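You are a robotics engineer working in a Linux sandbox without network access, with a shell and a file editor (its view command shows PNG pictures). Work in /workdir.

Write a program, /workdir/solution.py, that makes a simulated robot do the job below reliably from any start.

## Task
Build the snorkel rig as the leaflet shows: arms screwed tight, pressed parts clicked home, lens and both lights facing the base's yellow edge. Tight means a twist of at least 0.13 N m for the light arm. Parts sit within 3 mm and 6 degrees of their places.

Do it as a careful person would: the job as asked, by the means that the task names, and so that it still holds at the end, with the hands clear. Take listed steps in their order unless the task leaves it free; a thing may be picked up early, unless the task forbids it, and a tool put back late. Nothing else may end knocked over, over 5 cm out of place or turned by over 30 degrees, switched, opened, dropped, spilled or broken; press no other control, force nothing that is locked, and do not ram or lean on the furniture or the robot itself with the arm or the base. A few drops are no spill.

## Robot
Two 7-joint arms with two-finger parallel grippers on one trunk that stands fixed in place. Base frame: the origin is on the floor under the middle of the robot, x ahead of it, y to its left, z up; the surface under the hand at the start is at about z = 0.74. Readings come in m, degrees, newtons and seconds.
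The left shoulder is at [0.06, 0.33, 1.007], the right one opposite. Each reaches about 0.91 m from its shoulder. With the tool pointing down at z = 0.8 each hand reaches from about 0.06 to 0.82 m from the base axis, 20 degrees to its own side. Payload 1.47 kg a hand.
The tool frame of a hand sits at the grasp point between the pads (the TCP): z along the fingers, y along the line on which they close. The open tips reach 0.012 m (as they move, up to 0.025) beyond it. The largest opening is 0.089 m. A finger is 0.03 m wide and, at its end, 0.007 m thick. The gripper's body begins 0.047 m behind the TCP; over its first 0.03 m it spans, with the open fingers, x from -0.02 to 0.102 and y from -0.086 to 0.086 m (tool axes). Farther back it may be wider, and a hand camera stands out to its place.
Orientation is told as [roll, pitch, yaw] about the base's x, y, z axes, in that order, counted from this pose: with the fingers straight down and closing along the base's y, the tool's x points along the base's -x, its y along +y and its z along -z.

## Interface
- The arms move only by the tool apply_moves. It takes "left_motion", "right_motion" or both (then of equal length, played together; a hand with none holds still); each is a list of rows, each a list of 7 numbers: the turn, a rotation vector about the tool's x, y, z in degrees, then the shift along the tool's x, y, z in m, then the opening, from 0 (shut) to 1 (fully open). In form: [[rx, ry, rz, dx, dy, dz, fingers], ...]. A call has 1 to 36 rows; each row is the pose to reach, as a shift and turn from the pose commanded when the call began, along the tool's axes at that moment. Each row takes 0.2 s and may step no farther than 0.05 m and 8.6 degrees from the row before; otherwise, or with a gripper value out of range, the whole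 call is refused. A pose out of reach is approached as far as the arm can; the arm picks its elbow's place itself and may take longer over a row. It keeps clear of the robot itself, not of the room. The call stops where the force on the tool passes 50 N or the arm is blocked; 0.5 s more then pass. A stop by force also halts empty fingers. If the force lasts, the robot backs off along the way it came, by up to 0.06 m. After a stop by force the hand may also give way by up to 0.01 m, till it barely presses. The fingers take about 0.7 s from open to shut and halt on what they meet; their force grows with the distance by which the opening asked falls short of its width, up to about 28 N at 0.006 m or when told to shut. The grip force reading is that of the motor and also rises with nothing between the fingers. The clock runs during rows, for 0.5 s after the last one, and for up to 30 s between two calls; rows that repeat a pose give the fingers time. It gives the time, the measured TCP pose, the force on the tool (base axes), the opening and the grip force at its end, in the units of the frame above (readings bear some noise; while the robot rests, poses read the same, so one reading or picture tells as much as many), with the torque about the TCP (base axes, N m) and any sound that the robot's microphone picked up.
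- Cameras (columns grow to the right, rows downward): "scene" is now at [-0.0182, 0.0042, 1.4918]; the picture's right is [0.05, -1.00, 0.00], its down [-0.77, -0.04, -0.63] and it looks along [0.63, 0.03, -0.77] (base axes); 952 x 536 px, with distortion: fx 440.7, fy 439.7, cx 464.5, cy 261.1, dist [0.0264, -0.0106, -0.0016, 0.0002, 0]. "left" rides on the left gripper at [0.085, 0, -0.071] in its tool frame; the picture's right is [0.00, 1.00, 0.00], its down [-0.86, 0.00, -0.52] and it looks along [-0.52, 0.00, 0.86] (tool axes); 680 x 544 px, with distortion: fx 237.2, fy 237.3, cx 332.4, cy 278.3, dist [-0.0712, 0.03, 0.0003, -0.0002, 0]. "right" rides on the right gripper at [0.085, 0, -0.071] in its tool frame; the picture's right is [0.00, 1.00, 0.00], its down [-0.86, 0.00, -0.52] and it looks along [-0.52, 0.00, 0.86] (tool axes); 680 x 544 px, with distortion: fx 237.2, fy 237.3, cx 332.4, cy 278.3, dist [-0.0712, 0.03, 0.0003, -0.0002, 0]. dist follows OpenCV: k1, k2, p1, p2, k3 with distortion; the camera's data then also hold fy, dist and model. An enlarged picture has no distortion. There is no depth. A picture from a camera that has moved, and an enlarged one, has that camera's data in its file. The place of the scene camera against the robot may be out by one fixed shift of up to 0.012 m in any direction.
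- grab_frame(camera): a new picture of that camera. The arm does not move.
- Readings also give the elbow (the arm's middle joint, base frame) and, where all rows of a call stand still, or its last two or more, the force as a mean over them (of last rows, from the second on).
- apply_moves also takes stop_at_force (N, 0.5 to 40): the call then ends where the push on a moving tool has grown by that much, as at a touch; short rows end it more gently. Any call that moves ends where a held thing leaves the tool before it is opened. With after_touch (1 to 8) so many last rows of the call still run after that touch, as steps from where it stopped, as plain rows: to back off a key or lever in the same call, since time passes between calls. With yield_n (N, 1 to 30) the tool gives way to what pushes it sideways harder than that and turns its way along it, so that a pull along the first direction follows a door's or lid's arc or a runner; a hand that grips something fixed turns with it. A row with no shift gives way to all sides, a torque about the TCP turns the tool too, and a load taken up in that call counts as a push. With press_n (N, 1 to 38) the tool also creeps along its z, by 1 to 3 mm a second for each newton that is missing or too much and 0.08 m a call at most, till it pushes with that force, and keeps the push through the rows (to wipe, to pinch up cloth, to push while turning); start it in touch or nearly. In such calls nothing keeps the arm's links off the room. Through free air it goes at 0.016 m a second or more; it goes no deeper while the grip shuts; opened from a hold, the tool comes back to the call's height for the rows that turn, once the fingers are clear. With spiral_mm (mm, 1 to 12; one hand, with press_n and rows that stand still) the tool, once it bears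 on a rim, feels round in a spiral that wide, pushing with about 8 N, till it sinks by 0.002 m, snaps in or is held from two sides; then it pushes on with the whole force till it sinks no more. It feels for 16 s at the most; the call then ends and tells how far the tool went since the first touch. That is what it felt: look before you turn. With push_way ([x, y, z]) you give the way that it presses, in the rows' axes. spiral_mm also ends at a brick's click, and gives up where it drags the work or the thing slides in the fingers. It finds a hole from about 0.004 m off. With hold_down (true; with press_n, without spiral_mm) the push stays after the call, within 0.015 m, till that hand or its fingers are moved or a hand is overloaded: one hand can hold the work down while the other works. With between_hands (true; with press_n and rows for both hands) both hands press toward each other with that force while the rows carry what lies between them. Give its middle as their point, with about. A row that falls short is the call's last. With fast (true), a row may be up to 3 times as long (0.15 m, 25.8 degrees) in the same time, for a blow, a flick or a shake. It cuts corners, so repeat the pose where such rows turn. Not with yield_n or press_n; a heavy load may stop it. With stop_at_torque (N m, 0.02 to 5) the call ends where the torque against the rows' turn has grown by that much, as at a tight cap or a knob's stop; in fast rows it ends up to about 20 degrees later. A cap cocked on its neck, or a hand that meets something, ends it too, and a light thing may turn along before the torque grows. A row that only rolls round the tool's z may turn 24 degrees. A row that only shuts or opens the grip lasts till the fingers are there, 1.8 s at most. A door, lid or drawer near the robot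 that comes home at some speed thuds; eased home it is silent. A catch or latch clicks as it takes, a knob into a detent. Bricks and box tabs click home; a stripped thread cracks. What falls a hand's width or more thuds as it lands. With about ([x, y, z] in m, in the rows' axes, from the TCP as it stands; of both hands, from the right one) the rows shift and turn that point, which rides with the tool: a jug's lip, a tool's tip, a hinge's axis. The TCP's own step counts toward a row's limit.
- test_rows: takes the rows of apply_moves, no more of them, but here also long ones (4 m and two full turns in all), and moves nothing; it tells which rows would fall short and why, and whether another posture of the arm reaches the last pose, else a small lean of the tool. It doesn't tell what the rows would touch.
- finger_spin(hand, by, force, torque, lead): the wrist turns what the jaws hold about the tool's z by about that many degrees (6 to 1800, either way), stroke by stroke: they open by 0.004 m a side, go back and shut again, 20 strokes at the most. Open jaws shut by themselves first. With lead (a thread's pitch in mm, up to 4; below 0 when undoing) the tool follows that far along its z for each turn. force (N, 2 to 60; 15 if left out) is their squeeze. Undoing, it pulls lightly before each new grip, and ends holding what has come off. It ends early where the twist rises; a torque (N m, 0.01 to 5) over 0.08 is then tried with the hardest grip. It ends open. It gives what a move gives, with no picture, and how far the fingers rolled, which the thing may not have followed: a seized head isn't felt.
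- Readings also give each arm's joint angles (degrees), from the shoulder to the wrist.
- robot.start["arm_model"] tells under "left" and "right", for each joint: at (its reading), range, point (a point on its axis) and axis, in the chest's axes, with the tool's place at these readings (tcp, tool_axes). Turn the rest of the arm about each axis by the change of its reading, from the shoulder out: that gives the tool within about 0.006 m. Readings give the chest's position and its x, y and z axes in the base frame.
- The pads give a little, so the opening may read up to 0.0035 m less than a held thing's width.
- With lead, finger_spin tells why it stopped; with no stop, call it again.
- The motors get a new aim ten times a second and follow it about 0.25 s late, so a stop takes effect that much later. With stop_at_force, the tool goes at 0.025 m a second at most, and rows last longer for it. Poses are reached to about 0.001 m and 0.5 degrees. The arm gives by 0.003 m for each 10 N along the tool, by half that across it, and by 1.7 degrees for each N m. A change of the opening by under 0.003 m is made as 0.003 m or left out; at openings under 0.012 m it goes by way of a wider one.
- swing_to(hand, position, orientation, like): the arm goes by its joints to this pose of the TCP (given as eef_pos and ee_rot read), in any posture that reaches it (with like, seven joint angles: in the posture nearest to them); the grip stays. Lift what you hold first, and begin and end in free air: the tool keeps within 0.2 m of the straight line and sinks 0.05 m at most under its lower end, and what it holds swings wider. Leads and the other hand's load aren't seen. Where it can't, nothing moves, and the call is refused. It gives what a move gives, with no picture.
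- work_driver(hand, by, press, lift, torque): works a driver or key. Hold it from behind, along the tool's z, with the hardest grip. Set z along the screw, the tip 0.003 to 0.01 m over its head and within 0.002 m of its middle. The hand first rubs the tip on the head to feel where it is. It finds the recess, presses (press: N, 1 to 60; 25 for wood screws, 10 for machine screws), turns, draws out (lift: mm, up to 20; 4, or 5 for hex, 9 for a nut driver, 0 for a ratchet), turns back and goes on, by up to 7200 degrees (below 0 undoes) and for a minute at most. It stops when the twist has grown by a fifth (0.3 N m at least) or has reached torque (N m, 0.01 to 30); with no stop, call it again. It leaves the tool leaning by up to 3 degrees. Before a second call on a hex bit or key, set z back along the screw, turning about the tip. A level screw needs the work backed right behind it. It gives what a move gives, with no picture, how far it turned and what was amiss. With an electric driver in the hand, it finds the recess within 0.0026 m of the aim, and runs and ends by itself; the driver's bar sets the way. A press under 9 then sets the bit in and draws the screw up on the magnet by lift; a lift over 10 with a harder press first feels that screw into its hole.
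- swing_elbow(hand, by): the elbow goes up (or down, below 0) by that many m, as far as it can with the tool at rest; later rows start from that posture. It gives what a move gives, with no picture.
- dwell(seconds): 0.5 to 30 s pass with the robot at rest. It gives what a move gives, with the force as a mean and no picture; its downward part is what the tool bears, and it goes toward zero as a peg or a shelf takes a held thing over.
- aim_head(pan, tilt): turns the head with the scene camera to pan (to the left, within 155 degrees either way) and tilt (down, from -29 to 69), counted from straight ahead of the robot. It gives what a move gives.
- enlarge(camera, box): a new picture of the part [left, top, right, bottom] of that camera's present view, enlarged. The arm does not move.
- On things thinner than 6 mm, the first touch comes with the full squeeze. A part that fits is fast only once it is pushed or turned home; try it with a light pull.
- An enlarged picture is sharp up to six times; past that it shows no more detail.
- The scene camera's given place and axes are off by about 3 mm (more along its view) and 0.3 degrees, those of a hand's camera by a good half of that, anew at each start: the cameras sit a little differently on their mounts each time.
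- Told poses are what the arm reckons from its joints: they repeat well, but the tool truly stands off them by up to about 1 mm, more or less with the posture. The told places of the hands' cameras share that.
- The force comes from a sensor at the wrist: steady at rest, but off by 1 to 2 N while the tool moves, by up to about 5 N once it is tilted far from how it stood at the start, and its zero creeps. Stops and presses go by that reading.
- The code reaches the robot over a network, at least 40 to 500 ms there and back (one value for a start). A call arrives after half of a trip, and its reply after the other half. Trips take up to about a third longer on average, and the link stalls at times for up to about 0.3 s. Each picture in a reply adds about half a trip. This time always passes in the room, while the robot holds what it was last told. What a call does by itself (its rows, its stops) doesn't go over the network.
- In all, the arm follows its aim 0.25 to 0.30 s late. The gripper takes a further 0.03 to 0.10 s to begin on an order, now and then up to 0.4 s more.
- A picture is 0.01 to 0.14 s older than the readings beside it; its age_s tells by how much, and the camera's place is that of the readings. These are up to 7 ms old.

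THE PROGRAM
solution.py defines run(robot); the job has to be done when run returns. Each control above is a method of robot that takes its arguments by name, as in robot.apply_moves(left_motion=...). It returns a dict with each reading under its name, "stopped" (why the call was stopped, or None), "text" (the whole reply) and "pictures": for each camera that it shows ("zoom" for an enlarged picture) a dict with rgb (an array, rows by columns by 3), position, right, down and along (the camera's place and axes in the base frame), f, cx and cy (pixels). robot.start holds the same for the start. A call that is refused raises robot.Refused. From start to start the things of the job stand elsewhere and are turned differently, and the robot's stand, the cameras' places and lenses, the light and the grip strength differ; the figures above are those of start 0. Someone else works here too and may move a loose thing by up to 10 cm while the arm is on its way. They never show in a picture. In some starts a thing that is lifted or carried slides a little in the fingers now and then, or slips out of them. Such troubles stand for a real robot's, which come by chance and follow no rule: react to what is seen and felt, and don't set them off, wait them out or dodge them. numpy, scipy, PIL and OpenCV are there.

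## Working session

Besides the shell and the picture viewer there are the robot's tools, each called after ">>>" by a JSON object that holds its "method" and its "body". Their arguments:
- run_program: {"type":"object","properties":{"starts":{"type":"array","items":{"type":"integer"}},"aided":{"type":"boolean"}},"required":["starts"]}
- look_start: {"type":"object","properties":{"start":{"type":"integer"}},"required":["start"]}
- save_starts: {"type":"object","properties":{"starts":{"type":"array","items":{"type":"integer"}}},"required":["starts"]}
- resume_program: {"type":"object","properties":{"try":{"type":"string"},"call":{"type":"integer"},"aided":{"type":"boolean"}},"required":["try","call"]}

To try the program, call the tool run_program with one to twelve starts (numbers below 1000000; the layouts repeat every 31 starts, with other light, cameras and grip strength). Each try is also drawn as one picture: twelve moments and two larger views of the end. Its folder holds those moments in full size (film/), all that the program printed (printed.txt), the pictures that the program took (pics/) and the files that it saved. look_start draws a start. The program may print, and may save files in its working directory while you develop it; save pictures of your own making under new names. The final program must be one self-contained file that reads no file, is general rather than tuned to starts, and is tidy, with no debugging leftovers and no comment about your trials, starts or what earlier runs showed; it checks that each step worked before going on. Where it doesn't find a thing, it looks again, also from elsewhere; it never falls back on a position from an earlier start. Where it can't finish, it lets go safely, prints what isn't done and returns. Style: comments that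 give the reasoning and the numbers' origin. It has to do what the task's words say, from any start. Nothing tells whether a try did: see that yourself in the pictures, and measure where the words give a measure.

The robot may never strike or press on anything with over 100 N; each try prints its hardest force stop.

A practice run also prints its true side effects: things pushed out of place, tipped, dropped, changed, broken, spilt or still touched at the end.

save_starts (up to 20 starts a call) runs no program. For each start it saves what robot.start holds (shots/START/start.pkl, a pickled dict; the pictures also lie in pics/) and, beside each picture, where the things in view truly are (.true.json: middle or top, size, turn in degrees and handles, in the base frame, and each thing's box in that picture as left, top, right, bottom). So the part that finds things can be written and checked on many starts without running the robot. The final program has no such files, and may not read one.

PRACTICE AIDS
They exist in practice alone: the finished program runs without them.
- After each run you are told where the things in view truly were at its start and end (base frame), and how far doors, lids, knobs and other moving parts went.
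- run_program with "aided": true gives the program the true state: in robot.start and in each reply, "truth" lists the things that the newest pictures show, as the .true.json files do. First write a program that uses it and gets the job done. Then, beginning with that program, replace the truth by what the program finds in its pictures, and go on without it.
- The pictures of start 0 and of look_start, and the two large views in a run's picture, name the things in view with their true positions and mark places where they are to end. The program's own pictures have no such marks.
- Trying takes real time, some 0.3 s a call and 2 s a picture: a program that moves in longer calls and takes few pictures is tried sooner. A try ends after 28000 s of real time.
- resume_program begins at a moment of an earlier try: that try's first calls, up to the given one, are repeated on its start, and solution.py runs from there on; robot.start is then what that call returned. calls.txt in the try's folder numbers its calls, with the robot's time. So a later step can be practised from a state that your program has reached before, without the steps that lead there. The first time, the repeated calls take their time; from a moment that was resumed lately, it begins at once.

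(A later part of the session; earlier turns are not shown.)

```bash
cd /workdir && cat src/20_fit.py
```

```text
# ----------------------------------------------------------------------------------------------
# Pictures, and fitting a shape's edges to them
# ----------------------------------------------------------------------------------------------

def sample(image, uv):
    """Bilinear values of an image at an (..., 2) array of pixel places."""
    flat = np.asarray(uv, np.float32).reshape(-1, 2)
    n = len(flat)
    padded = np.zeros((max(1, -(-n // 1024)) * 1024, 2), np.float32)
    padded[:n] = flat
    values = cv2.remap(image, padded.reshape(-1, 1024, 2), None, cv2.INTER_LINEAR, borderMode=cv2.BORDER_REPLICATE)
    return values.reshape(len(padded), *image.shape[2:])[:n].reshape(*np.shape(uv)[:-1], *image.shape[2:])


class View:
    """One picture with its camera, at its told pose unless a better one is known."""

    def __init__(self, picture, where=None, blockers=()):
        self.rgb = np.ascontiguousarray(picture["rgb"])
        self.size = np.array(self.rgb.shape[1::-1])
        axes = np.array([picture["right"], picture["down"], picture["along"]], float).T
        told = pose(picture["position"], Rotation.from_matrix(axes).as_matrix())
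        self.focal = np.array([picture["f"], picture.get("fy", picture["f"])], float)
        self.centre = np.array([picture["cx"], picture["cy"]], float)
        self.dist = np.array(picture["dist"], float) if picture.get("dist") is not None else None
        self.place(told if where is None else where, blockers)
        self.smooth = cv2.GaussianBlur(self.rgb.astype(np.float32), (0, 0), 0.8)

    def place(self, where, blockers=()):
        """Sets the camera's pose, and the (shape, pose) pairs that stand in its way."""
        self.pose, self.eye, self.blockers = where, where[:3, 3], list(blockers)
        return self

    def narrowed(self, share):
        """This view for a thing that is squeezed to a share of its width from left and right."""
        view = copy.copy(self)
        view.focal = self.focal * (share, 1)
        return view

    def depth(self, points):
        return (points - self.eye) @ self.pose[:3, 2]

    def project(self, points):
        local = (points - self.eye) @ self.pose[:3, :3]
        xy = local[..., :2] / np.maximum(local[..., 2:], 1e-3)
        if self.dist is not None:
            k1, k2, p1, p2, k3 = self.dist
            x, y = xy[..., 0], xy[..., 1]
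            r2 = x * x + y * y
            k = 1 + r2 * (k1 + np.minimum(r2, 4) * (k2 + r2 * k3))
            xy = np.stack([x * k + 2 * p1 * x * y + p2 * (r2 + 2 * x * x),
                           y * k + p1 * (r2 + 2 * y * y) + 2 * p2 * x * y], -1)
        return xy * self.focal + self.centre

    def on_level(self, uv, z):
        """Where the rays through these pixels meet the level plane at height z."""
        xy = (np.asarray(uv, float).reshape(-1, 2) - self.centre) / self.focal
        if self.dist is not None:
            xy = cv2.undistortPoints(xy[:, None], np.eye(3), self.dist)[:, 0]
        ray = np.c_[xy, np.ones(len(xy))] @ self.pose[:3, :3].T
        return self.eye + ray * ((z - self.eye[2]) / np.minimum(ray[:, 2:], -1e-3))

    def inside(self, uv, margin=2):
        return ((uv > margin) & (uv < self.size - 1 - margin)).all(-1)

    def shows(self, points, others=()):
        """Which points are in the frame and behind neither the hand nor the other things."""
        shown = self.inside(self.project(points)) & (self.depth(points) > 0.02)
        shown[shown] = ~hidden_by([*self.blockers, *others], points[shown], self.eye)
        return shown

    def metres_per_pixel(self, point):
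        return self.depth(point) / self.focal[1]

    def edges_of(self, shape, T, others=(), zone=None):
        """The shape's edge samples in sight: points, tangents, weights and outward ways (base frame).

        With a zone, (centres, radius), only those that lie in it.
        """
        points, along, weight, out = shape.seen_edges(carry(inverse(T), self.eye))
        points, along, out = carry(T, points), along @ T[:3, :3].T, out @ T[:3, :3].T
        # An edge seen end-on is too short in the picture to be measured.
        weight = weight * (1 - (along * unit(self.eye - points)).sum(1) ** 2)
        keep = weight > 0.03
        if zone:
            keep &= np.linalg.norm(points[:, None] - zone[0], axis=2).min(1) < zone[1]
        keep[keep] = self.shows(points[keep], others)
        return points[keep], along[keep], weight[keep], out[keep]

    def measure(self, points, along, reach):
        """Looks across each edge sample, reach metres to either side, for the edge in the picture.

        Gives the way across (base frame), how far along it the edge lies, and how clear it is (0..1).
        """
        across = unit(np.cross(along, points - self.eye))
        uv = self.project(points)
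        tangent = unit(self.project(points + along * 1e-4) - uv)
        normal = np.c_[-tangent[:, 1], tangent[:, 0]]
        gain = ((self.project(points + across * 1e-4) - uv) * normal).sum(1) / 1e-4
        across, gain = across * np.sign(gain)[:, None], np.abs(gain)
        span = max(reach * np.median(gain), 2.0)
        stride = max(1.0, span / 14)
        steps = np.arange(-int(span / stride) - 2, int(span / stride) + 3) * stride
        line = uv[:, None] + steps[None, :, None] * normal[:, None]
        profile = sum(sample(self.smooth, line + k * tangent[:, None]) for k in (-3, -1.5, 0, 1.5, 3)) / 5
        change = (profile[:, 2:] - profile[:, :-2]) * self.inside(line[:, 1:-1], 1)[..., None]
        slope = np.linalg.norm(change, axis=2)
        left, mid, right = slope[:, :-2], slope[:, 1:-1], slope[:, 2:]
        # Contrast is a ratio, so that edges count alike in light and shade; the 20 keeps the grain in black
        # places from passing for edges. 0.05 is above the grain and the soft rim of a shadow.
        contrast = np.linalg.norm(change[:, 1:-1] / (profile[:, 2:-2] + 20), axis=2)
        clear = np.where((mid >= left) & (mid > right) & (contrast > 0.05), contrast / (contrast + 0.15), 0)
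        best = (clear * np.exp(-(steps[2:-2] / span) ** 2)).argmax(1)
        left, mid, right, clear = (a[np.arange(len(best)), best] for a in (left, mid, right, clear))
        offset = steps[2:-2][best] + stride * 0.5 * (left - right) / np.minimum(left - 2 * mid + right, -1e-6)
        return across, np.where(clear > 0, offset / gain, 0), clear


def nudged(T, delta, about):
    """T turned by delta[:3] (a rotation vector) about a point and shifted by delta[3:]."""
    R = Rotation.from_rotvec(delta[:3]).as_matrix()
    return pose(about + R @ (T[:3, 3] - about) + delta[3:], R @ T[:3, :3])


def offset_from(T, prior, about):
    """The delta with which nudged takes prior to T."""
    step = T @ inverse(prior)
    return np.r_[Rotation.from_matrix(step[:3, :3]).as_rotvec(), carry(step, about) - about]


def stiffness(degrees, millimetres, axes=np.eye(3)):
    """What is known beforehand about a pose: its spreads about and along three axes, as a weight matrix."""
    spread = np.r_[np.radians(np.broadcast_to(degrees, 3)), np.broadcast_to(millimetres, 3) * MM]
    frame = np.kron(np.eye(2), axes)
    return frame @ np.diag(spread ** -2.0) @ frame.T


def edge_rows(view, things, reach, about, others, zone):
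    """Least-squares rows for a common small move of some (shape, pose) pairs, from one view."""
    found = [view.edges_of(*thing, [*others, *things[:i], *things[i + 1:]], zone) for i, thing in enumerate(things)]
    points, along, weight, _ = (np.concatenate(column) for column in zip(*found))
    if len(points) < 6:
        return np.zeros((0, 6)), np.zeros(0), np.zeros(0), np.zeros(0)
    across, miss, clear = view.measure(points, along, reach)
    noise = max(0.1 * MM, 0.4 * view.metres_per_pixel(points.mean(0)))
    # Errors along one edge go together, so a view counts as some 40 readings however many samples it has.
    worth = weight * min(1.0, 40 / weight.sum()) / noise ** 2
    return np.c_[np.cross(points - about, across), across], miss, worth, clear


def robust_step(J, miss, worth, reach, known, drift):
    """Least squares with a prior, in which edges that miss by much of the reach soon stop counting."""
    delta = np.zeros(J.shape[1])
    for _ in range(4):
        w = worth / (1 + ((miss - J @ delta) / (0.35 * reach)) ** 2) ** 2
        delta = np.linalg.solve(J.T @ (J * w[:, None]) + known, J.T @ (w * miss) - known @ drift)
    return delta


def fit(views, things, known, reach=3 * MM, others=(), prior=None, zone=None):
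    """Moves the (shape, pose) pairs as one body till their edges lie on those in the views.

    Gives the first one's pose and the share of the edges in sight that were met.
    """
    shape, T = things[0]
    prior = T if prior is None else prior
    riders = [(s, inverse(T) @ P) for s, P in things]
    about = zone[0].mean(0) if zone else carry(prior, shape.middle)
    finest = max(0.5 * MM, 1.5 * min(view.metres_per_pixel(about) for view in views))
    met = 0.0
    for reach in [*np.geomspace(max(reach, finest), finest, 5), finest]:
        rows = [edge_rows(view, [(s, T @ P) for s, P in riders], reach, about, others, zone) for view in views]
        J, miss, worth, clear = (np.concatenate(column) for column in zip(*rows))
        if len(miss) == 0:
            return T, 0.0
        delta = robust_step(J, miss, worth * clear, reach, known, offset_from(T, prior, about))
        T = nudged(T, delta, about)
        met = np.average((clear > 0) * np.exp(-((miss - J @ delta) / (0.7 * finest)) ** 2), weights=worth)
    return T, met


def best_fit(views, things, shifts, known, reach, others=()):
    """The fit that meets most edges, of those that begin with the things shifted by each of these."""
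    return max((fit(views, [(shape, shifted(T, by)) for shape, T in things], known, reach, others) for by in shifts),
               key=lambda result: result[1])
```

```bash
cd /workdir && cat src/25_find.py src/28_bench.py
```

```text
# ----------------------------------------------------------------------------------------------
# Finding things in a picture
# ----------------------------------------------------------------------------------------------

TABLE_Z = 0.74
EDGE_WAYS = 8
RIVALLED = 0.35  # the most that a pixel counts for one thing where a known other would look the same


def soft_range(values, low, high, softness):
    return np.clip(np.minimum(values - low, high - values) / softness + 1, 0, 1)


def level_grid(x, y, step, z=TABLE_Z):
    return np.stack(np.meshgrid(np.arange(*x, step), np.arange(*y, step), [z], indexing="ij"), -1)[:, :, 0]


def table_colour(view):
    """The table's colour in this camera, from the brighter half of what lies in front of the robot."""
    points = level_grid((0.33, 0.75), (-0.45, 0.45), 0.01).reshape(-1, 3)
    rgb = sample(view.rgb, view.project(points[view.shows(points)])).astype(float)
    rgb = rgb[(rgb[:, 1] > 0.93 * rgb[:, 0]) & (rgb[:, 1] > 1.08 * rgb[:, 2]) & (rgb[:, 1] < 1.2 * rgb[:, 0])]
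    return np.median(rgb[rgb[:, 1] >= np.median(rgb[:, 1])], axis=0)


class Finder:
    """Colour and edge maps of one view, and the search for a kind of thing in them."""

    def __init__(self, view, table_rgb, centre, grain=2 * MM):
        """The maps are as coarse as grain at the centre; the edge fit then uses every pixel."""
        self.view = view
        self.scale = min(1.0, view.metres_per_pixel(centre) / grain)
        self.pixel = view.metres_per_pixel(centre) / self.scale
        rgb = cv2.resize(view.rgb, None, fx=self.scale, fy=self.scale, interpolation=cv2.INTER_AREA)
        rgb = cv2.GaussianBlur(rgb * (TABLE_RGB / table_rgb).astype(np.float32), (0, 0), 0.6)
        self.size = np.array(rgb.shape[1::-1])
        self.glare = soft_range((rgb * table_rgb / TABLE_RGB).min(2), 235, 255, 30).astype(np.float32)

        # The lamps differ in tint and light some places more, so the table's own look is followed from place to place.
        log = np.log(rgb + 6) - np.log(TABLE_RGB + 6).astype(np.float32)
        tint, drift = log - log[..., 1:2], np.zeros(3, np.float32)
        lit = soft_range(log[..., 1], -1.3, 0.45, 0.15)
        for tolerance in (0.09, 0.06, 0.05):
            weight = (lit * np.exp(-(np.linalg.norm(tint - drift, axis=2) / tolerance) ** 2))[..., None]
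            box = (2 * int(0.1 / self.pixel) + 1,) * 2
            usual = cv2.blur(log * weight, box) / (cv2.blur(weight, box)[..., None] + 0.08)
            drift = usual - usual[..., 1:2]
        self.table = lit * soft_range(np.linalg.norm(tint - drift, axis=2), 0, 0.045, 0.03)

        evened = rgb * np.exp(-drift - np.maximum(usual[..., 1:2], 0)) / 255
        hue, saturation, value = cv2.split(cv2.cvtColor(np.clip(evened, 0, 1), cv2.COLOR_RGB2HSV))
        maps = [soft_range(wrapped(hue - h), -spread, spread, 6) * soft_range(saturation, *s, 0.1)
                * soft_range(value, *v, 0.08) * (1 - self.table) for h, spread, s, v in COLOURS.values()]
        dx, dy = (cv2.Sobel(np.log(rgb + 20), cv2.CV_32F, *way) / 4 for way in ((1, 0), (0, 1)))
        strength = np.sqrt((dx * dx + dy * dy).sum(2)) + 1e-6
        clear = np.clip((strength - 0.06) / 0.15, 0, 1)
        for angle in np.arange(EDGE_WAYS) * np.pi / EDGE_WAYS:
            square = np.linalg.norm(dx * np.cos(angle) + dy * np.sin(angle), axis=2) / strength
            maps.append(cv2.GaussianBlur(clear * square ** 6, (0, 0), 0.8) * 1.2)
        self.maps = np.array(maps, np.float32)

    def place(self, points):
        return (self.view.project(points) + 0.5) * self.scale - 0.5

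    def bare(self, points):
        """Which of these points of the table are seen as such."""
        return (sample(self.table, self.place(points)) > 0.5) & self.view.inside(self.view.project(points))

    def outline(self, things):
        """The pixels that these (shape, pose) pairs cover."""
        mask = np.zeros(self.size[::-1], np.uint8)
        for shape, T in things:
            points = carry(T, shape.rims[:, :3])
            ahead = self.view.depth(points) > 0.02
            uv = np.clip(self.place(points), -3000, 3000).round().astype(np.int32)
            for n in np.unique(shape.rims[ahead, 14]):
                cv2.fillConvexPoly(mask, cv2.convexHull(uv[ahead & (shape.rims[:, 14] == n)]), 1)
        return mask > 0

    def rivals(self, kind, known):
        """The pixels of known things that could be taken for this kind."""
        index, grey = COLOUR_INDEX[kind.colour], COLOURS[kind.colour][1] == 180
        alike = [(shape, T) for shape, T in known if index in shape.colours or shape.top > 0.2
                 or grey and COLOUR_INDEX["wood"] not in shape.colours]
        return self.outline([*alike, *self.view.blockers])

    def seeds(self, kind, rivals, rim):
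        """Places on the table round which the kind's colour gathers, the likeliest first."""
        top = np.zeros(self.size[::-1], np.uint8)
        border = np.vstack([np.linspace(a, b, 40) for a, b in zip(rim, np.roll(rim, 1, 0))])
        border = np.clip(self.place(np.c_[border, np.full(len(border), TABLE_Z)]), -3000, 3000)
        cv2.fillConvexPoly(top, cv2.convexHull(border.astype(np.int32)), 1)
        colour = self.maps[COLOUR_INDEX[kind.colour]] * cv2.erode(top * ~rivals, np.ones((5, 5)))
        density = cv2.GaussianBlur(colour, (0, 0), min(0.3 * kind.shape.radius, 0.04) / self.pixel)
        v, u = np.nonzero((density == cv2.dilate(density, np.ones((15, 15)))) & (density > 0.04))
        uv = (np.c_[u, v][np.argsort(-density[v, u])] + 0.5) / self.scale - 0.5
        places = []
        for place in self.view.on_level(uv, TABLE_Z + kind.shape.middle[2]) if len(uv) else []:
            if all(np.linalg.norm(place - other) > 0.02 for other in places):
                places.append(place)
        return places

    def sweep(self, kind, poses, radius, rivals):
        """Slides each pose over the table by up to radius; gives (score, pose) of each one's best place."""
        maps = np.where(rivals, np.minimum(self.maps, RIVALLED), self.maps)
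        step = max(1.5 * self.pixel, radius / 16)
        shifts = level_grid(*[(-step * (radius // step), radius + 1e-6)] * 2, step, 0).reshape(-1, 3)
        shifts = shifts[np.linalg.norm(shifts, axis=1) <= radius]
        results = []
        for T in poses:
            eye = carry(inverse(T), self.view.eye)
            edge, along, weight, _ = kind.rough.seen_edges(eye)
            skin, colour, facing = kind.rough.seen_skin(eye)
            points = carry(T, np.vstack([skin, edge]))
            uv = self.place(points)
            tangent = self.place(carry(T, edge + along * MM)) - uv[len(skin):]
            way = np.round(np.arctan2(tangent[:, 0], -tangent[:, 1]) * EDGE_WAYS / np.pi).astype(int) % EDGE_WAYS
            layer = np.r_[colour, len(COLOURS) + way]
            weight = weight * np.linalg.norm(tangent, axis=1)
            share = np.r_[0.45 * facing / facing.sum(), 0.55 * weight / weight.sum()]
            # Over so short a slide each sample's place in the picture moves as good as linearly.
            moves = [(self.place(points + way * 0.01) - uv) / 0.01 for way in (X, Y)]
            u, v = (np.clip(uv[:, i] + shifts[:, :1] * moves[0][:, i] + shifts[:, 1:2] * moves[1][:, i] + 0.5,
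                            0, self.size[i] - 1).astype(int) for i in (0, 1))
            score = maps[layer, v, u] @ share
            results.append((score.max(), shifted(T, shifts[score.argmax()])))
        return results

    def colours_at(self, points, colours, rivals=None):
        u, v = np.clip(self.place(points).round().astype(int), 0, self.size - 1).T
        return np.minimum(self.maps[colours, v, u], 1 if rivals is None else np.where(rivals[v, u], RIVALLED, 1))

    def score(self, kind, T, known, rivals=None):
        """How well the picture bears out the kind at this pose (0..1), and how much of it is in sight."""
        skin, colour, facing = kind.rough.seen_skin(carry(inverse(T), self.view.eye))
        skin = carry(T, skin)
        shown = self.view.shows(skin, known)
        points, along, weight, out = self.view.edges_of(kind.shape, T, known)
        if not shown.any() or len(points) < 6:
            return 0.0, 0.0
        # Each colour counts by the root of its area, since the small patches tell a part's front from its back.
        area = np.bincount(colour[shown], facing[shown])[colour[shown]]
        # A lamp's glare on a glossy face speaks neither for nor against its colour.
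        right = np.maximum(self.colours_at(skin[shown], colour[shown], rivals), sample(self.glare, self.place(skin[shown])) / 2)
        filled = np.average(right, weights=facing[shown] / np.sqrt(area))
        tolerance = max(0.8 * MM, 1.5 * self.view.metres_per_pixel(points[0]))
        _, miss, clear = self.view.measure(points, along, 1.5 * tolerance)
        met = np.average((clear > 0) * np.exp(-(miss / tolerance) ** 2), weights=weight)
        # A wrong guess inside a larger patch gives itself away by the colour that runs on past its outline.
        beyond = (points + 2.5 * self.pixel * out)[out.any(1)]
        free = self.view.shows(beyond + 0.2 * unit(beyond - self.view.eye), [(kind.shape, T), *known])
        spill = self.colours_at(beyond[free], COLOUR_INDEX[kind.colour]).sum() / max(len(beyond), 1)
        return np.sqrt(met * filled) * (1 - spill), facing[shown].sum() / facing.sum()

    def rating(self, kind, T, known, rivals=None):
        """The score, marked down where less than half of the thing is in sight."""
        score, in_sight = self.score(kind, T, known, rivals)
        return score * min(1.0, in_sight / 0.5)

    def search(self, kind, poses, radius, rivals):
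        """The three best poses near these that differ by 20 degrees or more."""
        picks = []
        for _, T in sorted(self.sweep(kind, poses, radius, rivals), key=first, reverse=True):
            if len(picks) < 3 and all(angle_between(T, other) > 20 for other in picks):
                picks.append(T)
        return picks
# ----------------------------------------------------------------------------------------------
# What is known of the table and the things on it
# ----------------------------------------------------------------------------------------------

FOUND, SURE = 0.5, 0.65  # scores: a wrong thing or pose stays under the first, a right one mostly passes the second
FURNITURE = ("leaflet", "board", "stand", "rest")
ON_TABLE, ASKEW = stiffness((0.3, 0.3, 5), (6, 6, 0.3)), stiffness(8, (6, 6, 0.3))
CLOSE_FLAT, CLOSE_ASKEW = stiffness((0.3, 0.3, 5), (6, 6, 0.5)), stiffness(8, 7)

# Rounds of a search: the score that counts, how many of the usual, fallen and tumbled ways of lying
# are tried, at how many patches of the thing's colour, and how far round each (in the thing's radii).
FROM_AFAR = ((0.7, 1, 5, 0.6), (0.6, 1, 5, 0.6), (0.6, 2, 5, 0.6), (FOUND, 2, 5, 0.6), (FOUND, 1, 5, 1.0))
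FROM_NEAR = ((0.75, 2, 3, 0.9), (FOUND, 3, 2, 0.9))


def lowered(kind, T, eye, floor=TABLE_Z):
    """T slid along the line of sight, which a picture tells least about, till the thing touches a level floor."""
    way = eye - carry(T, kind.shape.middle)
    return shifted(T, way / way[2] * (floor - carry(T, kind.shape.hull)[:, 2].min()))


class Thing:
    """A thing of the kit: loose at a pose, mounted at a seat (a pose on the base), or neither:
    then it is in a hand or not found."""

    def __init__(self, kind, base=None):
        self.kind, self.base = kind, base
        self.loose = self.seat = None
        self.views = []  # finders of the hands' cameras, since it came to lie where it is
        self.last = None  # where it was when it was lost sight of

    @property
    def pose(self):
        if self.seat is None:
            return self.loose
        return None if self.base.pose is None else self.base.pose @ self.seat

    @property
    def body(self):
        return self.kind.shape, self.pose

    @property
    def middle(self):
        return carry(self.pose, self.kind.shape.middle)

    def lay(self, T, views=()):
        self.loose, self.views = T, list(views)


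class Bench:
    def __init__(self):
        self.base = Thing(KINDS["base"])
        self.things = [self.base] + [Thing(kind, self.base) for kind in KINDS.values() if kind.name != "base"
                                     for _ in range(kind.count)]
        self.rim = None
        self.covered = np.zeros((0, 3))  # points of the table that the head doesn't see bare
        self.mistaken = []  # (kind, place) of finds that a close look didn't bear out

    def all(self, *names):
        return [thing for thing in self.things if thing.kind.name in names]

    def placed(self, *without):
        return [thing for thing in self.things if thing.pose is not None and thing not in without]

    def missing(self):
        return [thing for thing in self.things
                if thing.loose is None and thing.seat is None and thing.kind.name not in FURNITURE]

    def bodies(self, *without):
        return [thing.body for thing in self.placed(*without)]

    def riders(self, thing, T):
        """The mounted parts that come along if this thing is at T: none but for the base."""
        return [(other.kind.shape, T @ other.seat) for other in self.things
                if other.seat is not None and thing is self.base]

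    def inland(self, points):
        """How far inside the table's rim each point lies."""
        return np.array([cv2.pointPolygonTest(self.rim, (float(p[0]), float(p[1])), True) for p in points])

    def rested(self, thing, T, eye=None):
        """T set exactly as the thing has to rest there, or None if it may be leaning on something.

        Clear of all else it lies on the table in one of its few ways. Among other things only standing
        upright is sure: on the table or a holder, or at any height in a seat of the rig.
        """
        kind, floor = thing.kind, TABLE_Z
        points, middle = carry(T, kind.rough.hull), carry(T, kind.shape.middle)
        if all(shape.gap(carry(inverse(P), points)).min() > 8 * MM for shape, P in self.bodies(thing)):
            down = T[:3, :3] @ kind.downs[(kind.downs @ T[2, :3]).argmin()]
            flat = pose(middle, resting(down) @ T[:3, :3]) @ pose(-kind.shape.middle)
            return lowered(kind, flat, middle + UP if eye is None else eye) if down[2] < np.cos(np.radians(160)) else None
        for name, height in (("stand", 6), ("board", 12), ("base", 10)):
            holder, = self.all(name)
            if holder is not thing and holder.pose is not None:
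                if holder.kind.shape.gap(carry(inverse(holder.pose), [[*T[:2, 3], TABLE_Z + 5 * MM]])) < 0:
                    floor = max(TABLE_Z + height * MM, T[2, 3] if name == "base" else 0)
        return upright(*T[:2, 3], floor, yaw_of(T)) if lean_of(T) < 3 and abs(T[2, 3] - floor) < 3 * MM else None

    def cloud(self, *without):
        """Points on all that a hand could hit, the wall behind the table included."""
        ends = self.rim[np.argsort(self.rim[:, 0])[2:]]
        wall = [(*xy, z) for xy in np.linspace(*ends, 40) for z in np.arange(TABLE_Z, 1.3, 0.04)]
        return np.vstack([wall, *(carry(thing.pose, thing.kind.cloud) for thing in self.placed(*without))])

    def free_spots(self, *without, count=6):
        """Places with room to put a part down, seen to be bare, near the robot where both hands get at them."""
        spots = level_grid((0.3, 0.62), (-0.5, 0.5), 0.02).reshape(-1, 3)
        room = np.minimum(cKDTree(self.cloud(*without)[:, :2]).query(spots[:, :2])[0], self.inland(spots))
        unsure = cKDTree(self.covered).query(spots)[0] < 0.05
        merit = np.minimum(room, 0.11) - 0.15 * np.hypot(spots[:, 0] - 0.4, 0.5 * spots[:, 1]) - 0.1 * unsure
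        merit[room < 0.05] = -np.inf
        picks = []
        while len(picks) < count and np.isfinite(merit.max()):
            picks.append(spots[merit.argmax()])
            merit[np.linalg.norm(spots - picks[-1], axis=1) < 0.1] = -np.inf
        return picks

    def find_table(self, finder):
        """Takes the table's rim, and the leaflet from the wide patch of table that it hides."""
        grid = level_grid((0.1, 1.25), (-0.85, 0.85), 5 * MM)
        bare = finder.bare(grid)

        def largest(mask, rows, columns):
            mask = cv2.morphologyEx(mask.astype(np.uint8), cv2.MORPH_OPEN, np.ones((rows, columns), np.uint8))
            _, labels, stats, _ = cv2.connectedComponentsWithStats(mask, connectivity=4)
            return labels == 1 + stats[1:, 4].argmax() if len(stats) > 1 else mask > 0
        self.rim = cv2.boxPoints(cv2.minAreaRect(grid[largest(bare, 5, 5)][:, :2].astype(np.float32)))
        within = (self.inland(grid.reshape(-1, 3)) > 0.02).reshape(bare.shape)
        patch = grid[largest(within & ~bare, 13, 61)]
        if len(patch):
            leaflet, = self.all("leaflet")
            kind, foot = leaflet.kind, patch[patch[:, 0] < patch[:, 0].min() + 0.05]
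            T = kind.lying(turn(UP, -90) @ kind.usual[0], foot[:, 0].min() + 0.08, foot[:, 1].mean(), TABLE_Z)
            shifts = level_grid((-0.06, 0.061), (-0.03, 0.031), 0.015, 0).reshape(-1, 3)
            leaflet.lay(best_fit([finder.view], [(kind.shape, T)], shifts, stiffness((1, 1, 5), (20, 20, 1)), 0.012)[0])

    def review(self, finder):
        """Notes where the table is bare; gives the loose things that the view no longer shows at their places."""
        grid = level_grid((0.24, 0.7), (-0.58, 0.58), 5 * MM)
        self.covered = grid[cv2.dilate(finder.bare(grid).astype(np.uint8), np.ones((2, 2))) == 0]

        def gone(thing):
            others = self.bodies(thing)
            T, _ = fit([finder.view], [thing.body], stiffness(1, 3), 3 * MM, others)
            score, in_sight = finder.score(thing.kind, T, others)
            return in_sight > 0.3 and (score < 0.45 or distance(T, thing.pose) > 0.008)
        return [thing for thing in self.placed(*self.all("leaflet")) if thing.seat is None and gone(thing)]

    def settled(self, kind, T, eye):
        """T slid along the line of sight till the thing rests on the table, the base or a wooden holder."""
        if kind.name in FURNITURE or kind.name == "base" or kind.raised and lean_of(T) < 20:
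            return T
        holders = [thing.body for thing in self.all("board", "stand", "rest", "base") if thing.pose is not None]
        for height in range(17):
            T = lowered(kind, T, eye, TABLE_Z + height * MM)
            if all(shape.gap(carry(inverse(P) @ T, kind.rough.hull)).min() > -1.5 * MM for shape, P in holders):
                break
        return T

    def clashes(self, kind, T):
        """Whether a part at this pose would sit deep inside another. Holders don't count: heights are found later."""
        points, middle = carry(T, kind.rough.patches[:, :3]), carry(T, kind.shape.middle)
        return kind.colour != "wood" and any(
            thing.kind is kind and np.linalg.norm(thing.middle - middle) < 0.02
            or (thing.kind.shape.gap(carry(inverse(thing.pose), points)) < 0).mean() > 0.04
            for thing in self.placed() if thing.kind.colour != "wood")

    def seek(self, finder, things, rounds):
        """Seeks these things anew. The surest finds are taken first, as they explain rival patches away.

        What isn't found stays where it was believed to be: an obstacle, and a place to look at closely.
        """
        believed, tried, eye = [(thing.loose, thing.views) for thing in things], {}, finder.view.eye
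        for thing in things:
            thing.lay(None)
        for (least, ways, seeds, width), thing in itertools.product(rounds, things):
            if thing.loose is not None:
                continue
            kind, known, best = thing.kind, self.bodies(), (least, None)
            rivals = finder.rivals(kind, known)
            wrong = [place for other, place in self.mistaken if other is kind and rounds is FROM_AFAR]
            for way, place in itertools.product(range(ways), finder.seeds(kind, rivals, self.rim)[:seeds]):
                key = (kind.name, way, width, *np.round(place[:2] / 0.01))
                if key not in tried:
                    rotations = (kind.usual, kind.fallen, kind.tumbled)[way]
                    poses = kind.all_yaws(rotations, place, TABLE_Z + kind.raised * (way == 0), 15 * (way == 2))
                    spread = ASKEW if way or kind.askew else ON_TABLE
                    tried[key] = [fit([finder.view], [(kind.shape, self.settled(kind, T, eye))], spread, 5 * MM, known)[0]
                                  for T in finder.search(kind, poses, max(0.02, width * kind.shape.radius), rivals)]
                for T in tried[key]:
                    rating = finder.rating(kind, T, known + self.riders(thing, T), rivals) - 0.03 * way
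                    fresh = all(np.linalg.norm(carry(T, kind.shape.middle) - place) > 0.015 for place in wrong)
                    if rating > best[0] and fresh and not self.clashes(kind, T):
                        best = (rating, T)
                if best[0] > 0.8:
                    break
            thing.lay(best[1])
        for thing, (T, views) in zip(things, believed):
            if thing.loose is None:
                thing.lay(T, views)
            else:
                thing.lay(self.settled(thing.kind, thing.loose, eye))

    def pin_down(self, finder, thing, radius):
        """Takes a loose thing's exact pose from a close view, about radius from where it was; gives its score."""
        kind, before, others = thing.kind, thing.pose, self.bodies(thing)
        sure = 0.85 if kind.askew else SURE  # a light's barrel fits however it is rolled

        def fitted(T, views, spread=CLOSE_ASKEW):
            T, _ = fit([each.view for each in views], [(kind.shape, T)], spread, 5 * MM, others)
            ratings = [each.rating(kind, T, others) for each in views]
            return min(ratings[0], np.mean(ratings)), T, views

        def flat(starts, views):
            poses = [P for P in (self.rested(thing, T, finder.view.eye) for T in starts) if P is not None]
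            return max((fitted(P, views, CLOSE_FLAT) for P in poses), key=first, default=(-1, before, []))

        def climbed(starts, views):
            """A free fit can bend to the picture's errors, so it has to be clearly better than a flat one.
            Edges pull only from a few mm away, so it is also begun tipped to each side."""
            level = flat(starts, views)
            if level[0] > sure:
                return level
            best = max((fitted(T, views) for T in starts), key=first)
            tip = np.clip(6 * MM / kind.shape.radius, 0.06, 0.2)
            for _ in range(3):
                about = carry(best[1], kind.shape.middle)
                tipped = max((fitted(nudged(best[1], np.r_[way * tip, 0, 0, 0], about), views)
                              for way in (X, -X, Y, -Y)), key=first)
                if tipped[0] < best[0] + 0.01:
                    break
                best = tipped
            level = max(level, flat([best[1]], views), key=first)
            return level if level[0] > best[0] - 0.08 else best

        def nearby():
            poses = kind.all_yaws([before[:3, :3], *(kind.usual if kind.askew else [])], thing.middle,
                                  carry(before, kind.shape.hull)[:, 2].min())
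            return [before, *finder.search(kind, poses, radius, finder.rivals(kind, others))]

        def otherwise():
            self.seek(finder, [thing], FROM_NEAR)
            return [thing.pose]

        # Earlier views tell what one alone can't, but count only as long as the thing hasn't moved.
        best = climbed([before], [finder, *thing.views[:2]]) if thing.views else (-1, before, [])
        views = best[2] if best[0] > FOUND else [finder]
        for starts in (nearby, otherwise):
            if best[0] < sure:
                found = climbed(starts(), views)
                best = found if found[0] > best[0] + 0.08 else best
        thing.lay(kind.nearest_alike(best[1], before), best[2])
        return best[0]
```

```bash
cd /workdir && cat src/29_camera.py src/30_hand.py
```

```text
# ----------------------------------------------------------------------------------------------
# The cameras
# ----------------------------------------------------------------------------------------------

class Camera:
    """What the head's and the hands' cameras have in common."""

    def __init__(self, robot, name, picture):
        self.robot, self.name = robot, name
        self.whole = View(picture)
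        self.table_rgb = table_colour(self.whole)

    def frame(self):
        """The camera as it stands now, to tell what it would show."""
        return self.whole

    def box(self, points):
        """The frame-shaped part of the picture that holds these points, for an enlargement of up to 5."""
        frame = self.frame()
        uv = np.clip(frame.project(points), 0, frame.size)
        half = np.clip((np.ptp(uv, axis=0) / frame.size).max(), 0.2, 1) * frame.size / 2
        middle = np.clip((uv.min(0) + uv.max(0)) / 2, half, frame.size - half)
        return np.r_[middle - half, middle + half]

    def enlarged(self, box):
        return self.robot.enlarge(camera=self.name, box=[int(round(b)) for b in box])["pictures"]["zoom"]

    def view(self, picture):
        frame = self.frame()
        return View(picture, frame.pose, frame.blockers)

    def look(self, points, margin=0.0):
        """An enlarged view of these points and so much round them."""
        return self.view(self.enlarged(self.box(np.vstack([points + way * margin for way in (X, Y, -X, -Y)]))))

    def finder(self, view, centre):
        """The maps of a close view. Their grain of 1.2 mm is about the width of the parts' finest walls."""
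        return Finder(view, self.table_rgb, centre, 1.2 * MM)

    def panorama(self, points):
        """One view of these points at a finer grain than a single picture has, joined from four."""
        box = self.box(points).reshape(2, 2)
        cuts, overlap = np.linspace(*box, 3), 0.03 * (box[1] - box[0])
        tiles = [[(cuts[i, 0], cuts[j, 1]) - overlap, (cuts[i + 1, 0], cuts[j + 1, 1]) + overlap]
                 for i in (0, 1) for j in (0, 1)]
        pictures = [self.enlarged(np.clip(tile, 0, self.whole.size).ravel()) for tile in tiles]
        f = np.mean([p["f"] for p in pictures])
        corners = np.array([(np.array(corner) - (p["cx"], p["cy"])) / p["f"]
                            for p in pictures for corner in ((0, 0), p["rgb"].shape[1::-1])]) * f
        centre, size = -corners.min(0), tuple(int(n) for n in np.ptp(corners, axis=0))
        rgb = np.zeros((*size[::-1], 3), np.uint8)
        for p in pictures:
            k = f / p["f"]
            warp = np.array([[k, 0, centre[0] - k * p["cx"]], [0, k, centre[1] - k * p["cy"]]])
            cv2.warpAffine(np.ascontiguousarray(p["rgb"]), warp, size, rgb, cv2.INTER_LINEAR, cv2.BORDER_TRANSPARENT)
        return self.view(dict(pictures[0], rgb=rgb, f=f, fy=f, cx=centre[0], cy=centre[1]))


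class HandCamera(Camera):
    def __init__(self, hand):
        super().__init__(hand.robot, hand.name, hand.robot.start["pictures"][hand.name])
        self.hand = hand
        # By the robot's description it looks inward by 31.15 degrees.
        self.on_tool = pose(HAND_EYE, turn(Y, -31.15) @ np.array([Y, -X, Z]).T)

    def frame(self, tool=None):
        tool = self.hand.aim if tool is None else tool
        return self.whole.place(tool @ self.on_tool, [(finger_shape(round(self.hand.opening / MM)), tool)])

    def calibrate(self):
        """Finds how the camera truly sits from its own open fingers, which is what it has to guide.

        The spreads are those told for a hand camera's mount: 0.17 degrees, most shift along its view.
        """
        tool, fingers = self.hand.aim, finger_shape(round(self.hand.opening / MM))
        tips = fingers.rims[fingers.rims[:, 13] > 0, :3]
        views = [self.look(carry(tool, tips[side * tips[:, 1] > 0]), 0.005) for side in (-1, 1)]
        for view in views:
            view.blockers = []
        T, met = fit(views, [(fingers, tool)], stiffness(0.17, (1.1, 1.1, 1.8), views[0].pose[:3, :3]), 4 * MM)
        if met > 0.3:
            self.on_tool = inverse(T) @ tool @ self.on_tool
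        return met
# ----------------------------------------------------------------------------------------------
# The hands
# ----------------------------------------------------------------------------------------------

HANGING = np.diag([-1.0, 1.0, -1.0])  # the tool's axes at roll = pitch = yaw = 0
WIDEST = 0.089
MOST_ROWS = 36
HOME_JOINTS = np.array([-140.0, 55, 145, 127, -30, 100, 35])  # elbow up and out, each joint well inside its range
UPPER_ARM = Shape(lambda s: s.rod(95, (-90, 300)), 30.0)  # from the shoulder, as wide as the head sees it
GIVE = np.array([0.15, 0.15, 0.3]) * MM  # for each newton, along the tool's axes, as the robot's description has it
THREAD_LEAD = 1.25  # mm a turn, as on the posts' 8 mm threads
TWIST = 0.19  # N m: safely over the 0.13 asked for, and under what the pads can hold


class Trouble(Exception):
    """A move didn't do what it should; the table is looked over and the step is taken up again."""


def tool_axes(yaw, lean=(0.0, 0.0)):
    """The tool turned by yaw about the vertical, then leaned by a level rotation vector (degrees)."""
    return Rotation.from_rotvec([*lean, 0], degrees=True).as_matrix() @ turn(UP, yaw) @ HANGING


def yaw_and_lean(T):
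    axis = np.cross(-UP, T[:3, 2])
    lean = unit(axis) * np.degrees(np.arctan2(np.linalg.norm(axis), -T[2, 2]))
    return yaw_of(Rotation.from_rotvec(-lean, degrees=True).as_matrix() @ T[:3, :3] @ HANGING), lean[:2]


class Hand:
    """One arm with its gripper: keeps the readings and turns wanted poses into rows."""

    def __init__(self, robot, name):
        self.robot, self.name = robot, name
        self.side = 1 if name == "left" else -1
        self.shoulder = np.array([0.06, 0.33 * self.side, 1.007])
        self.clicked = False
        self.read(robot.start)
        # The commanded pose. The arm follows it more closely than the readings' noise of 0.3 mm.
        self.aim = self.pose
        self.unloaded = self.force
        self.fingers = 1.0
        self.held = self.hold = None  # the thing in the jaws, and its pose in the tool's frame
        self.width = self.firmness = None  # of that grasp
        # Out to its own side, where neither the hand nor the arm hides the table from the head.
        self.home = pose((0.32, 0.53 * self.side, 1.1), tool_axes(180 + 40 * self.side))
        self.camera = HandCamera(self)

    def read(self, reply):
        def value(key):
            return np.array(reply[f"{self.name}_{key}"], float)
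        axes = Rotation.from_euler("xyz", value("ee_rot"), degrees=True).as_matrix() @ HANGING
        self.pose = pose(value("eef_pos"), axes)
        self.force, self.opening, self.joints = value("wrist_force"), float(value("opening")), value("joint angles")
        self.elbow = value("elbow")
        self.clicked |= bool(re.search("snap|click", str(reply.get("heard"))))
        return reply

    def upper_arm(self):
        return UPPER_ARM, pose(self.shoulder, resting(self.shoulder - self.elbow).T)

    def wrist(self, tcp, along, forearm=None):
        """Where the forearm ends: 0.247 m up the tool and 0.076 m aside, by robot.start["arm_model"].

        Aside is toward the side that the forearm comes from, which for a stretched arm is the shoulder's.
        """
        axle = tcp - 0.247 * along
        inward = self.shoulder - axle if forearm is None else forearm
        return axle + 0.076 * unit(inward - along * (inward * along).sum(-1, keepdims=True))

    def wrists(self, T):
        """The places where the wrist may be for a tool pose, since the arm picks its elbow's place itself:
        raised, and swung to either side. The links of 0.298 and 0.351 m tell how steep the forearm is."""
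        straight = self.wrist(T[:3, 3], T[:3, 2])
        span, inward = np.linalg.norm(self.shoulder - straight), unit(self.shoulder - straight)
        steep = np.arccos(min(1.0, (span ** 2 + 0.351 ** 2 - 0.298 ** 2) / (2 * span * 0.351))) + np.radians(13)
        aside, swing = unit(np.cross(inward, UP)), np.radians([[-40], [0], [40]])
        raised = np.cos(swing) * np.cross(aside, inward) + np.sin(swing) * aside
        return np.vstack([straight, self.wrist(T[:3, 3], T[:3, 2], np.cos(steep) * inward + np.sin(steep) * raised)])

    def effort(self, T, slack=0.0, rolls=True):
        """How awkward tool poses are for this arm: about 0 at ease, 1 near a limit, infinite beyond.

        Upper arm and forearm make 0.648 m; the last joint ends with the camera toward the forearm.
        """
        tcp, along, camera = T[..., :3, 3], T[..., :3, 2], T[..., :3, 0]
        arm = self.wrist(tcp, along) - self.shoulder
        stretch, arm = np.linalg.norm(arm, axis=-1), unit(arm)
        bend = (arm * along).sum(-1)
        roll = np.degrees(np.arccos(np.clip((unit(arm - along * bend[..., None]) * camera).sum(-1), -1, 1))) * rolls
        beyond = (stretch > 0.644 + slack) | (stretch < 0.17 - slack) | (roll > 150)
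        return np.where(beyond, np.inf, np.maximum(0, (stretch - 0.54) / 0.09) ** 2 + (roll / 150) ** 4 + 0.1 * roll / 150)

    def bearing(self, position):
        return np.degrees(np.arctan2(position[1] - self.shoulder[1], position[0] - self.shoulder[0]))

    def roll(self, T):
        """The wrist's turn for a pose, 0 with the camera straight away from the shoulder.

        The last joint ends at 175 degrees either way, so no move may take this through 180.
        """
        return wrapped(yaw_and_lean(T)[0] - self.bearing(T[:3, 3]) - 180)

    def present_roll(self):
        roll = self.roll(self.aim)
        return roll - 360 * np.round((roll - self.side * self.joints[6]) / 360)

    def steps(self, poses, metres=0.048, degrees=8.0):
        """Poses a row apart along straight lines from the present aim through these poses."""
        here, roll, out = self.aim, self.present_roll(), []
        for there in poses:
            lean, next_lean = yaw_and_lean(here)[1], yaw_and_lean(there)[1]
            next_roll = self.roll(there)
            if abs(wrapped(next_roll - roll)) < 25 and abs(roll + wrapped(next_roll - roll)) < 205:
                next_roll = roll + wrapped(next_roll - roll)
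            yaw = roll + self.bearing(here[:3, 3]) + 180
            spin = next_roll + self.bearing(there[:3, 3]) + 180 - yaw
            swing = abs(spin) + np.linalg.norm(next_lean - lean)
            n = int(np.ceil(max(distance(here, there) / metres, swing / degrees, 1)))
            out += [pose(here[:3, 3] + (there[:3, 3] - here[:3, 3]) * t, tool_axes(yaw + spin * t, lean + (next_lean - lean) * t))
                    for t in np.arange(1, n + 1) / n]
            here, roll = there, next_roll
        return out

    def rows(self, poses):
        """Rows for these poses. A turn is counted on past 180 degrees, so that it doesn't go back the long way."""
        rows, last = [], np.zeros(3)
        for move in (inverse(self.aim) @ T for T in poses):
            vector = Rotation.from_matrix(move[:3, :3]).as_rotvec(degrees=True)
            last = min(vector, vector - 360 * unit(vector), key=lambda v: np.linalg.norm(v - last))
            rows.append([*map(float, last), *map(float, move[:3, 3]), self.fingers])
        return rows

    def reaches(self, poses):
        """Whether the arm, from its present posture, could follow these poses to within 8 mm and 3 degrees."""
        poses = poses[::-1][::-(-len(poses) // MOST_ROWS)][::-1]
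        text = self.robot.test_rows(**{f"{self.name}_motion": self.rows(poses)})["text"]
        return all(float(metres) < 0.008 and float(degrees) < 3
                   for metres, degrees in re.findall(r"short by ([\d.]+) m and ([\d.]+) degrees", text))

    def play(self, poses, **options):
        """Plays poses as rows; gives why the arm stopped, or None. Jaws that close right up have lost their part."""
        stopped = None
        for i in range(0, len(poses), MOST_ROWS):
            chunk = poses[i:i + MOST_ROWS]
            stopped = self.read(self.robot.apply_moves(**{f"{self.name}_motion": self.rows(chunk)}, **options))["stopped"]
            self.aim = self.pose if stopped else chunk[-1]
            if self.held and self.opening < 0.5 * self.width:
                thing, self.held = self.held, None
                thing.last = self.pose[:3, 3]
                raise Trouble(f"the {thing.kind.name} slipped out of the hand")
            if stopped:
                break
        return stopped

    def follow(self, poses):
        """Goes through free air by poses a row apart and comes to rest; tells whether it got there.

        An arm that falls short doesn't stop the call, so only the readings tell. One that meets
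        something goes two rows back along its way.
        """
        way = [self.aim, *poses]
        for i in range(0, len(poses), MOST_ROWS - 1):
            stretch = poses[i:i + MOST_ROWS - 1]
            for attempt in itertools.count():
                if self.play([*stretch, stretch[-1]]):
                    reached = np.argmin([distance(T, self.aim) + 0.005 * angle_between(T, self.aim) for T in way])
                    self.play(self.steps([way[max(0, reached - 2)]]))
                    return False
                if distance(self.pose, self.aim) < 2 * MM and angle_between(self.pose, self.aim) < 1.5:
                    break
                self.aim = self.pose
                stretch = self.steps(stretch[-1:])
                if attempt == 2 or len(stretch) > 4:
                    return False
        return True

    def move(self, *poses, metres=0.048):
        if not self.follow(self.steps(poses, metres)):
            raise Trouble(f"the {self.name} hand didn't get through")

    def feel(self, by, metres=0.002, force=4):
        """Shifts straight by a vector till the hand touches something; tells whether it did.

        A stop comes 0.25 s late, so at 2 mm a row a touch of 4 N peaks at some 12 N.
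        """
        start, n = self.aim, max(1, int(np.ceil(np.linalg.norm(by) / metres)))
        stopped = self.play([shifted(start, by * t) for t in np.arange(1, n + 1) / n], stop_at_force=force)
        if stopped and "row's line" in stopped:
            self.aim = shifted(start, unit(by) * (unit(by) @ (self.pose - start)[:3, 3]))
        return bool(stopped)

    def grope(self, by, metres):
        """As feel, but a touch counts only if it comes again, since the force reading jitters on the move."""
        goal = self.aim[:3, 3] + by
        for attempt in range(4):
            before = self.aim
            if not self.feel(goal - before[:3, 3], 0.002 if attempt % 2 else metres):
                return False
            if attempt and distance(before, self.aim) < 1.2 * MM:
                break
        return True

    def load(self):
        return self.force - self.unloaded

    def bear(self, push):
        """One step toward pushing straight down with this force.

        A plain push would also shove sideways by half as much, since the arm gives unevenly.
        """
        axes = self.aim[:3, :3]
        self.play([shifted(self.aim, axes @ (GIVE * ((self.load() - push * UP) @ axes)))] * 2)

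    def set_opening(self, width):
        fingers = float(np.clip(width / WIDEST, 0, 1))
        if fingers != self.fingers or abs(width - self.opening) > 3 * MM:
            self.fingers = fingers
            self.play([self.aim])

    def swing_home(self):
        """Goes home by the joints, which also undoes a posture that has drifted toward their limits."""
        angles = Rotation.from_matrix(self.home[:3, :3] @ HANGING).as_euler("xyz", degrees=True)
        with contextlib.suppress(self.robot.Refused):
            self.read(self.robot.swing_to(hand=self.name, position=self.home[:3, 3].tolist(),
                                          orientation=angles.tolist(), like=HOME_JOINTS.tolist()))
            self.aim = self.pose
        if distance(self.aim, self.home) > 0.02:
            self.move(self.home)

    def spin(self, degrees):
        """Turns what the jaws hold on its thread by up to so many degrees; tells whether it came tight."""
        reply = self.read(self.robot.finger_spin(hand=self.name, by=degrees, lead=np.copysign(THREAD_LEAD, degrees),
                                                 torque=TWIST))
        self.aim = self.pose
        return "torque" in str(reply["stopped"])
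```

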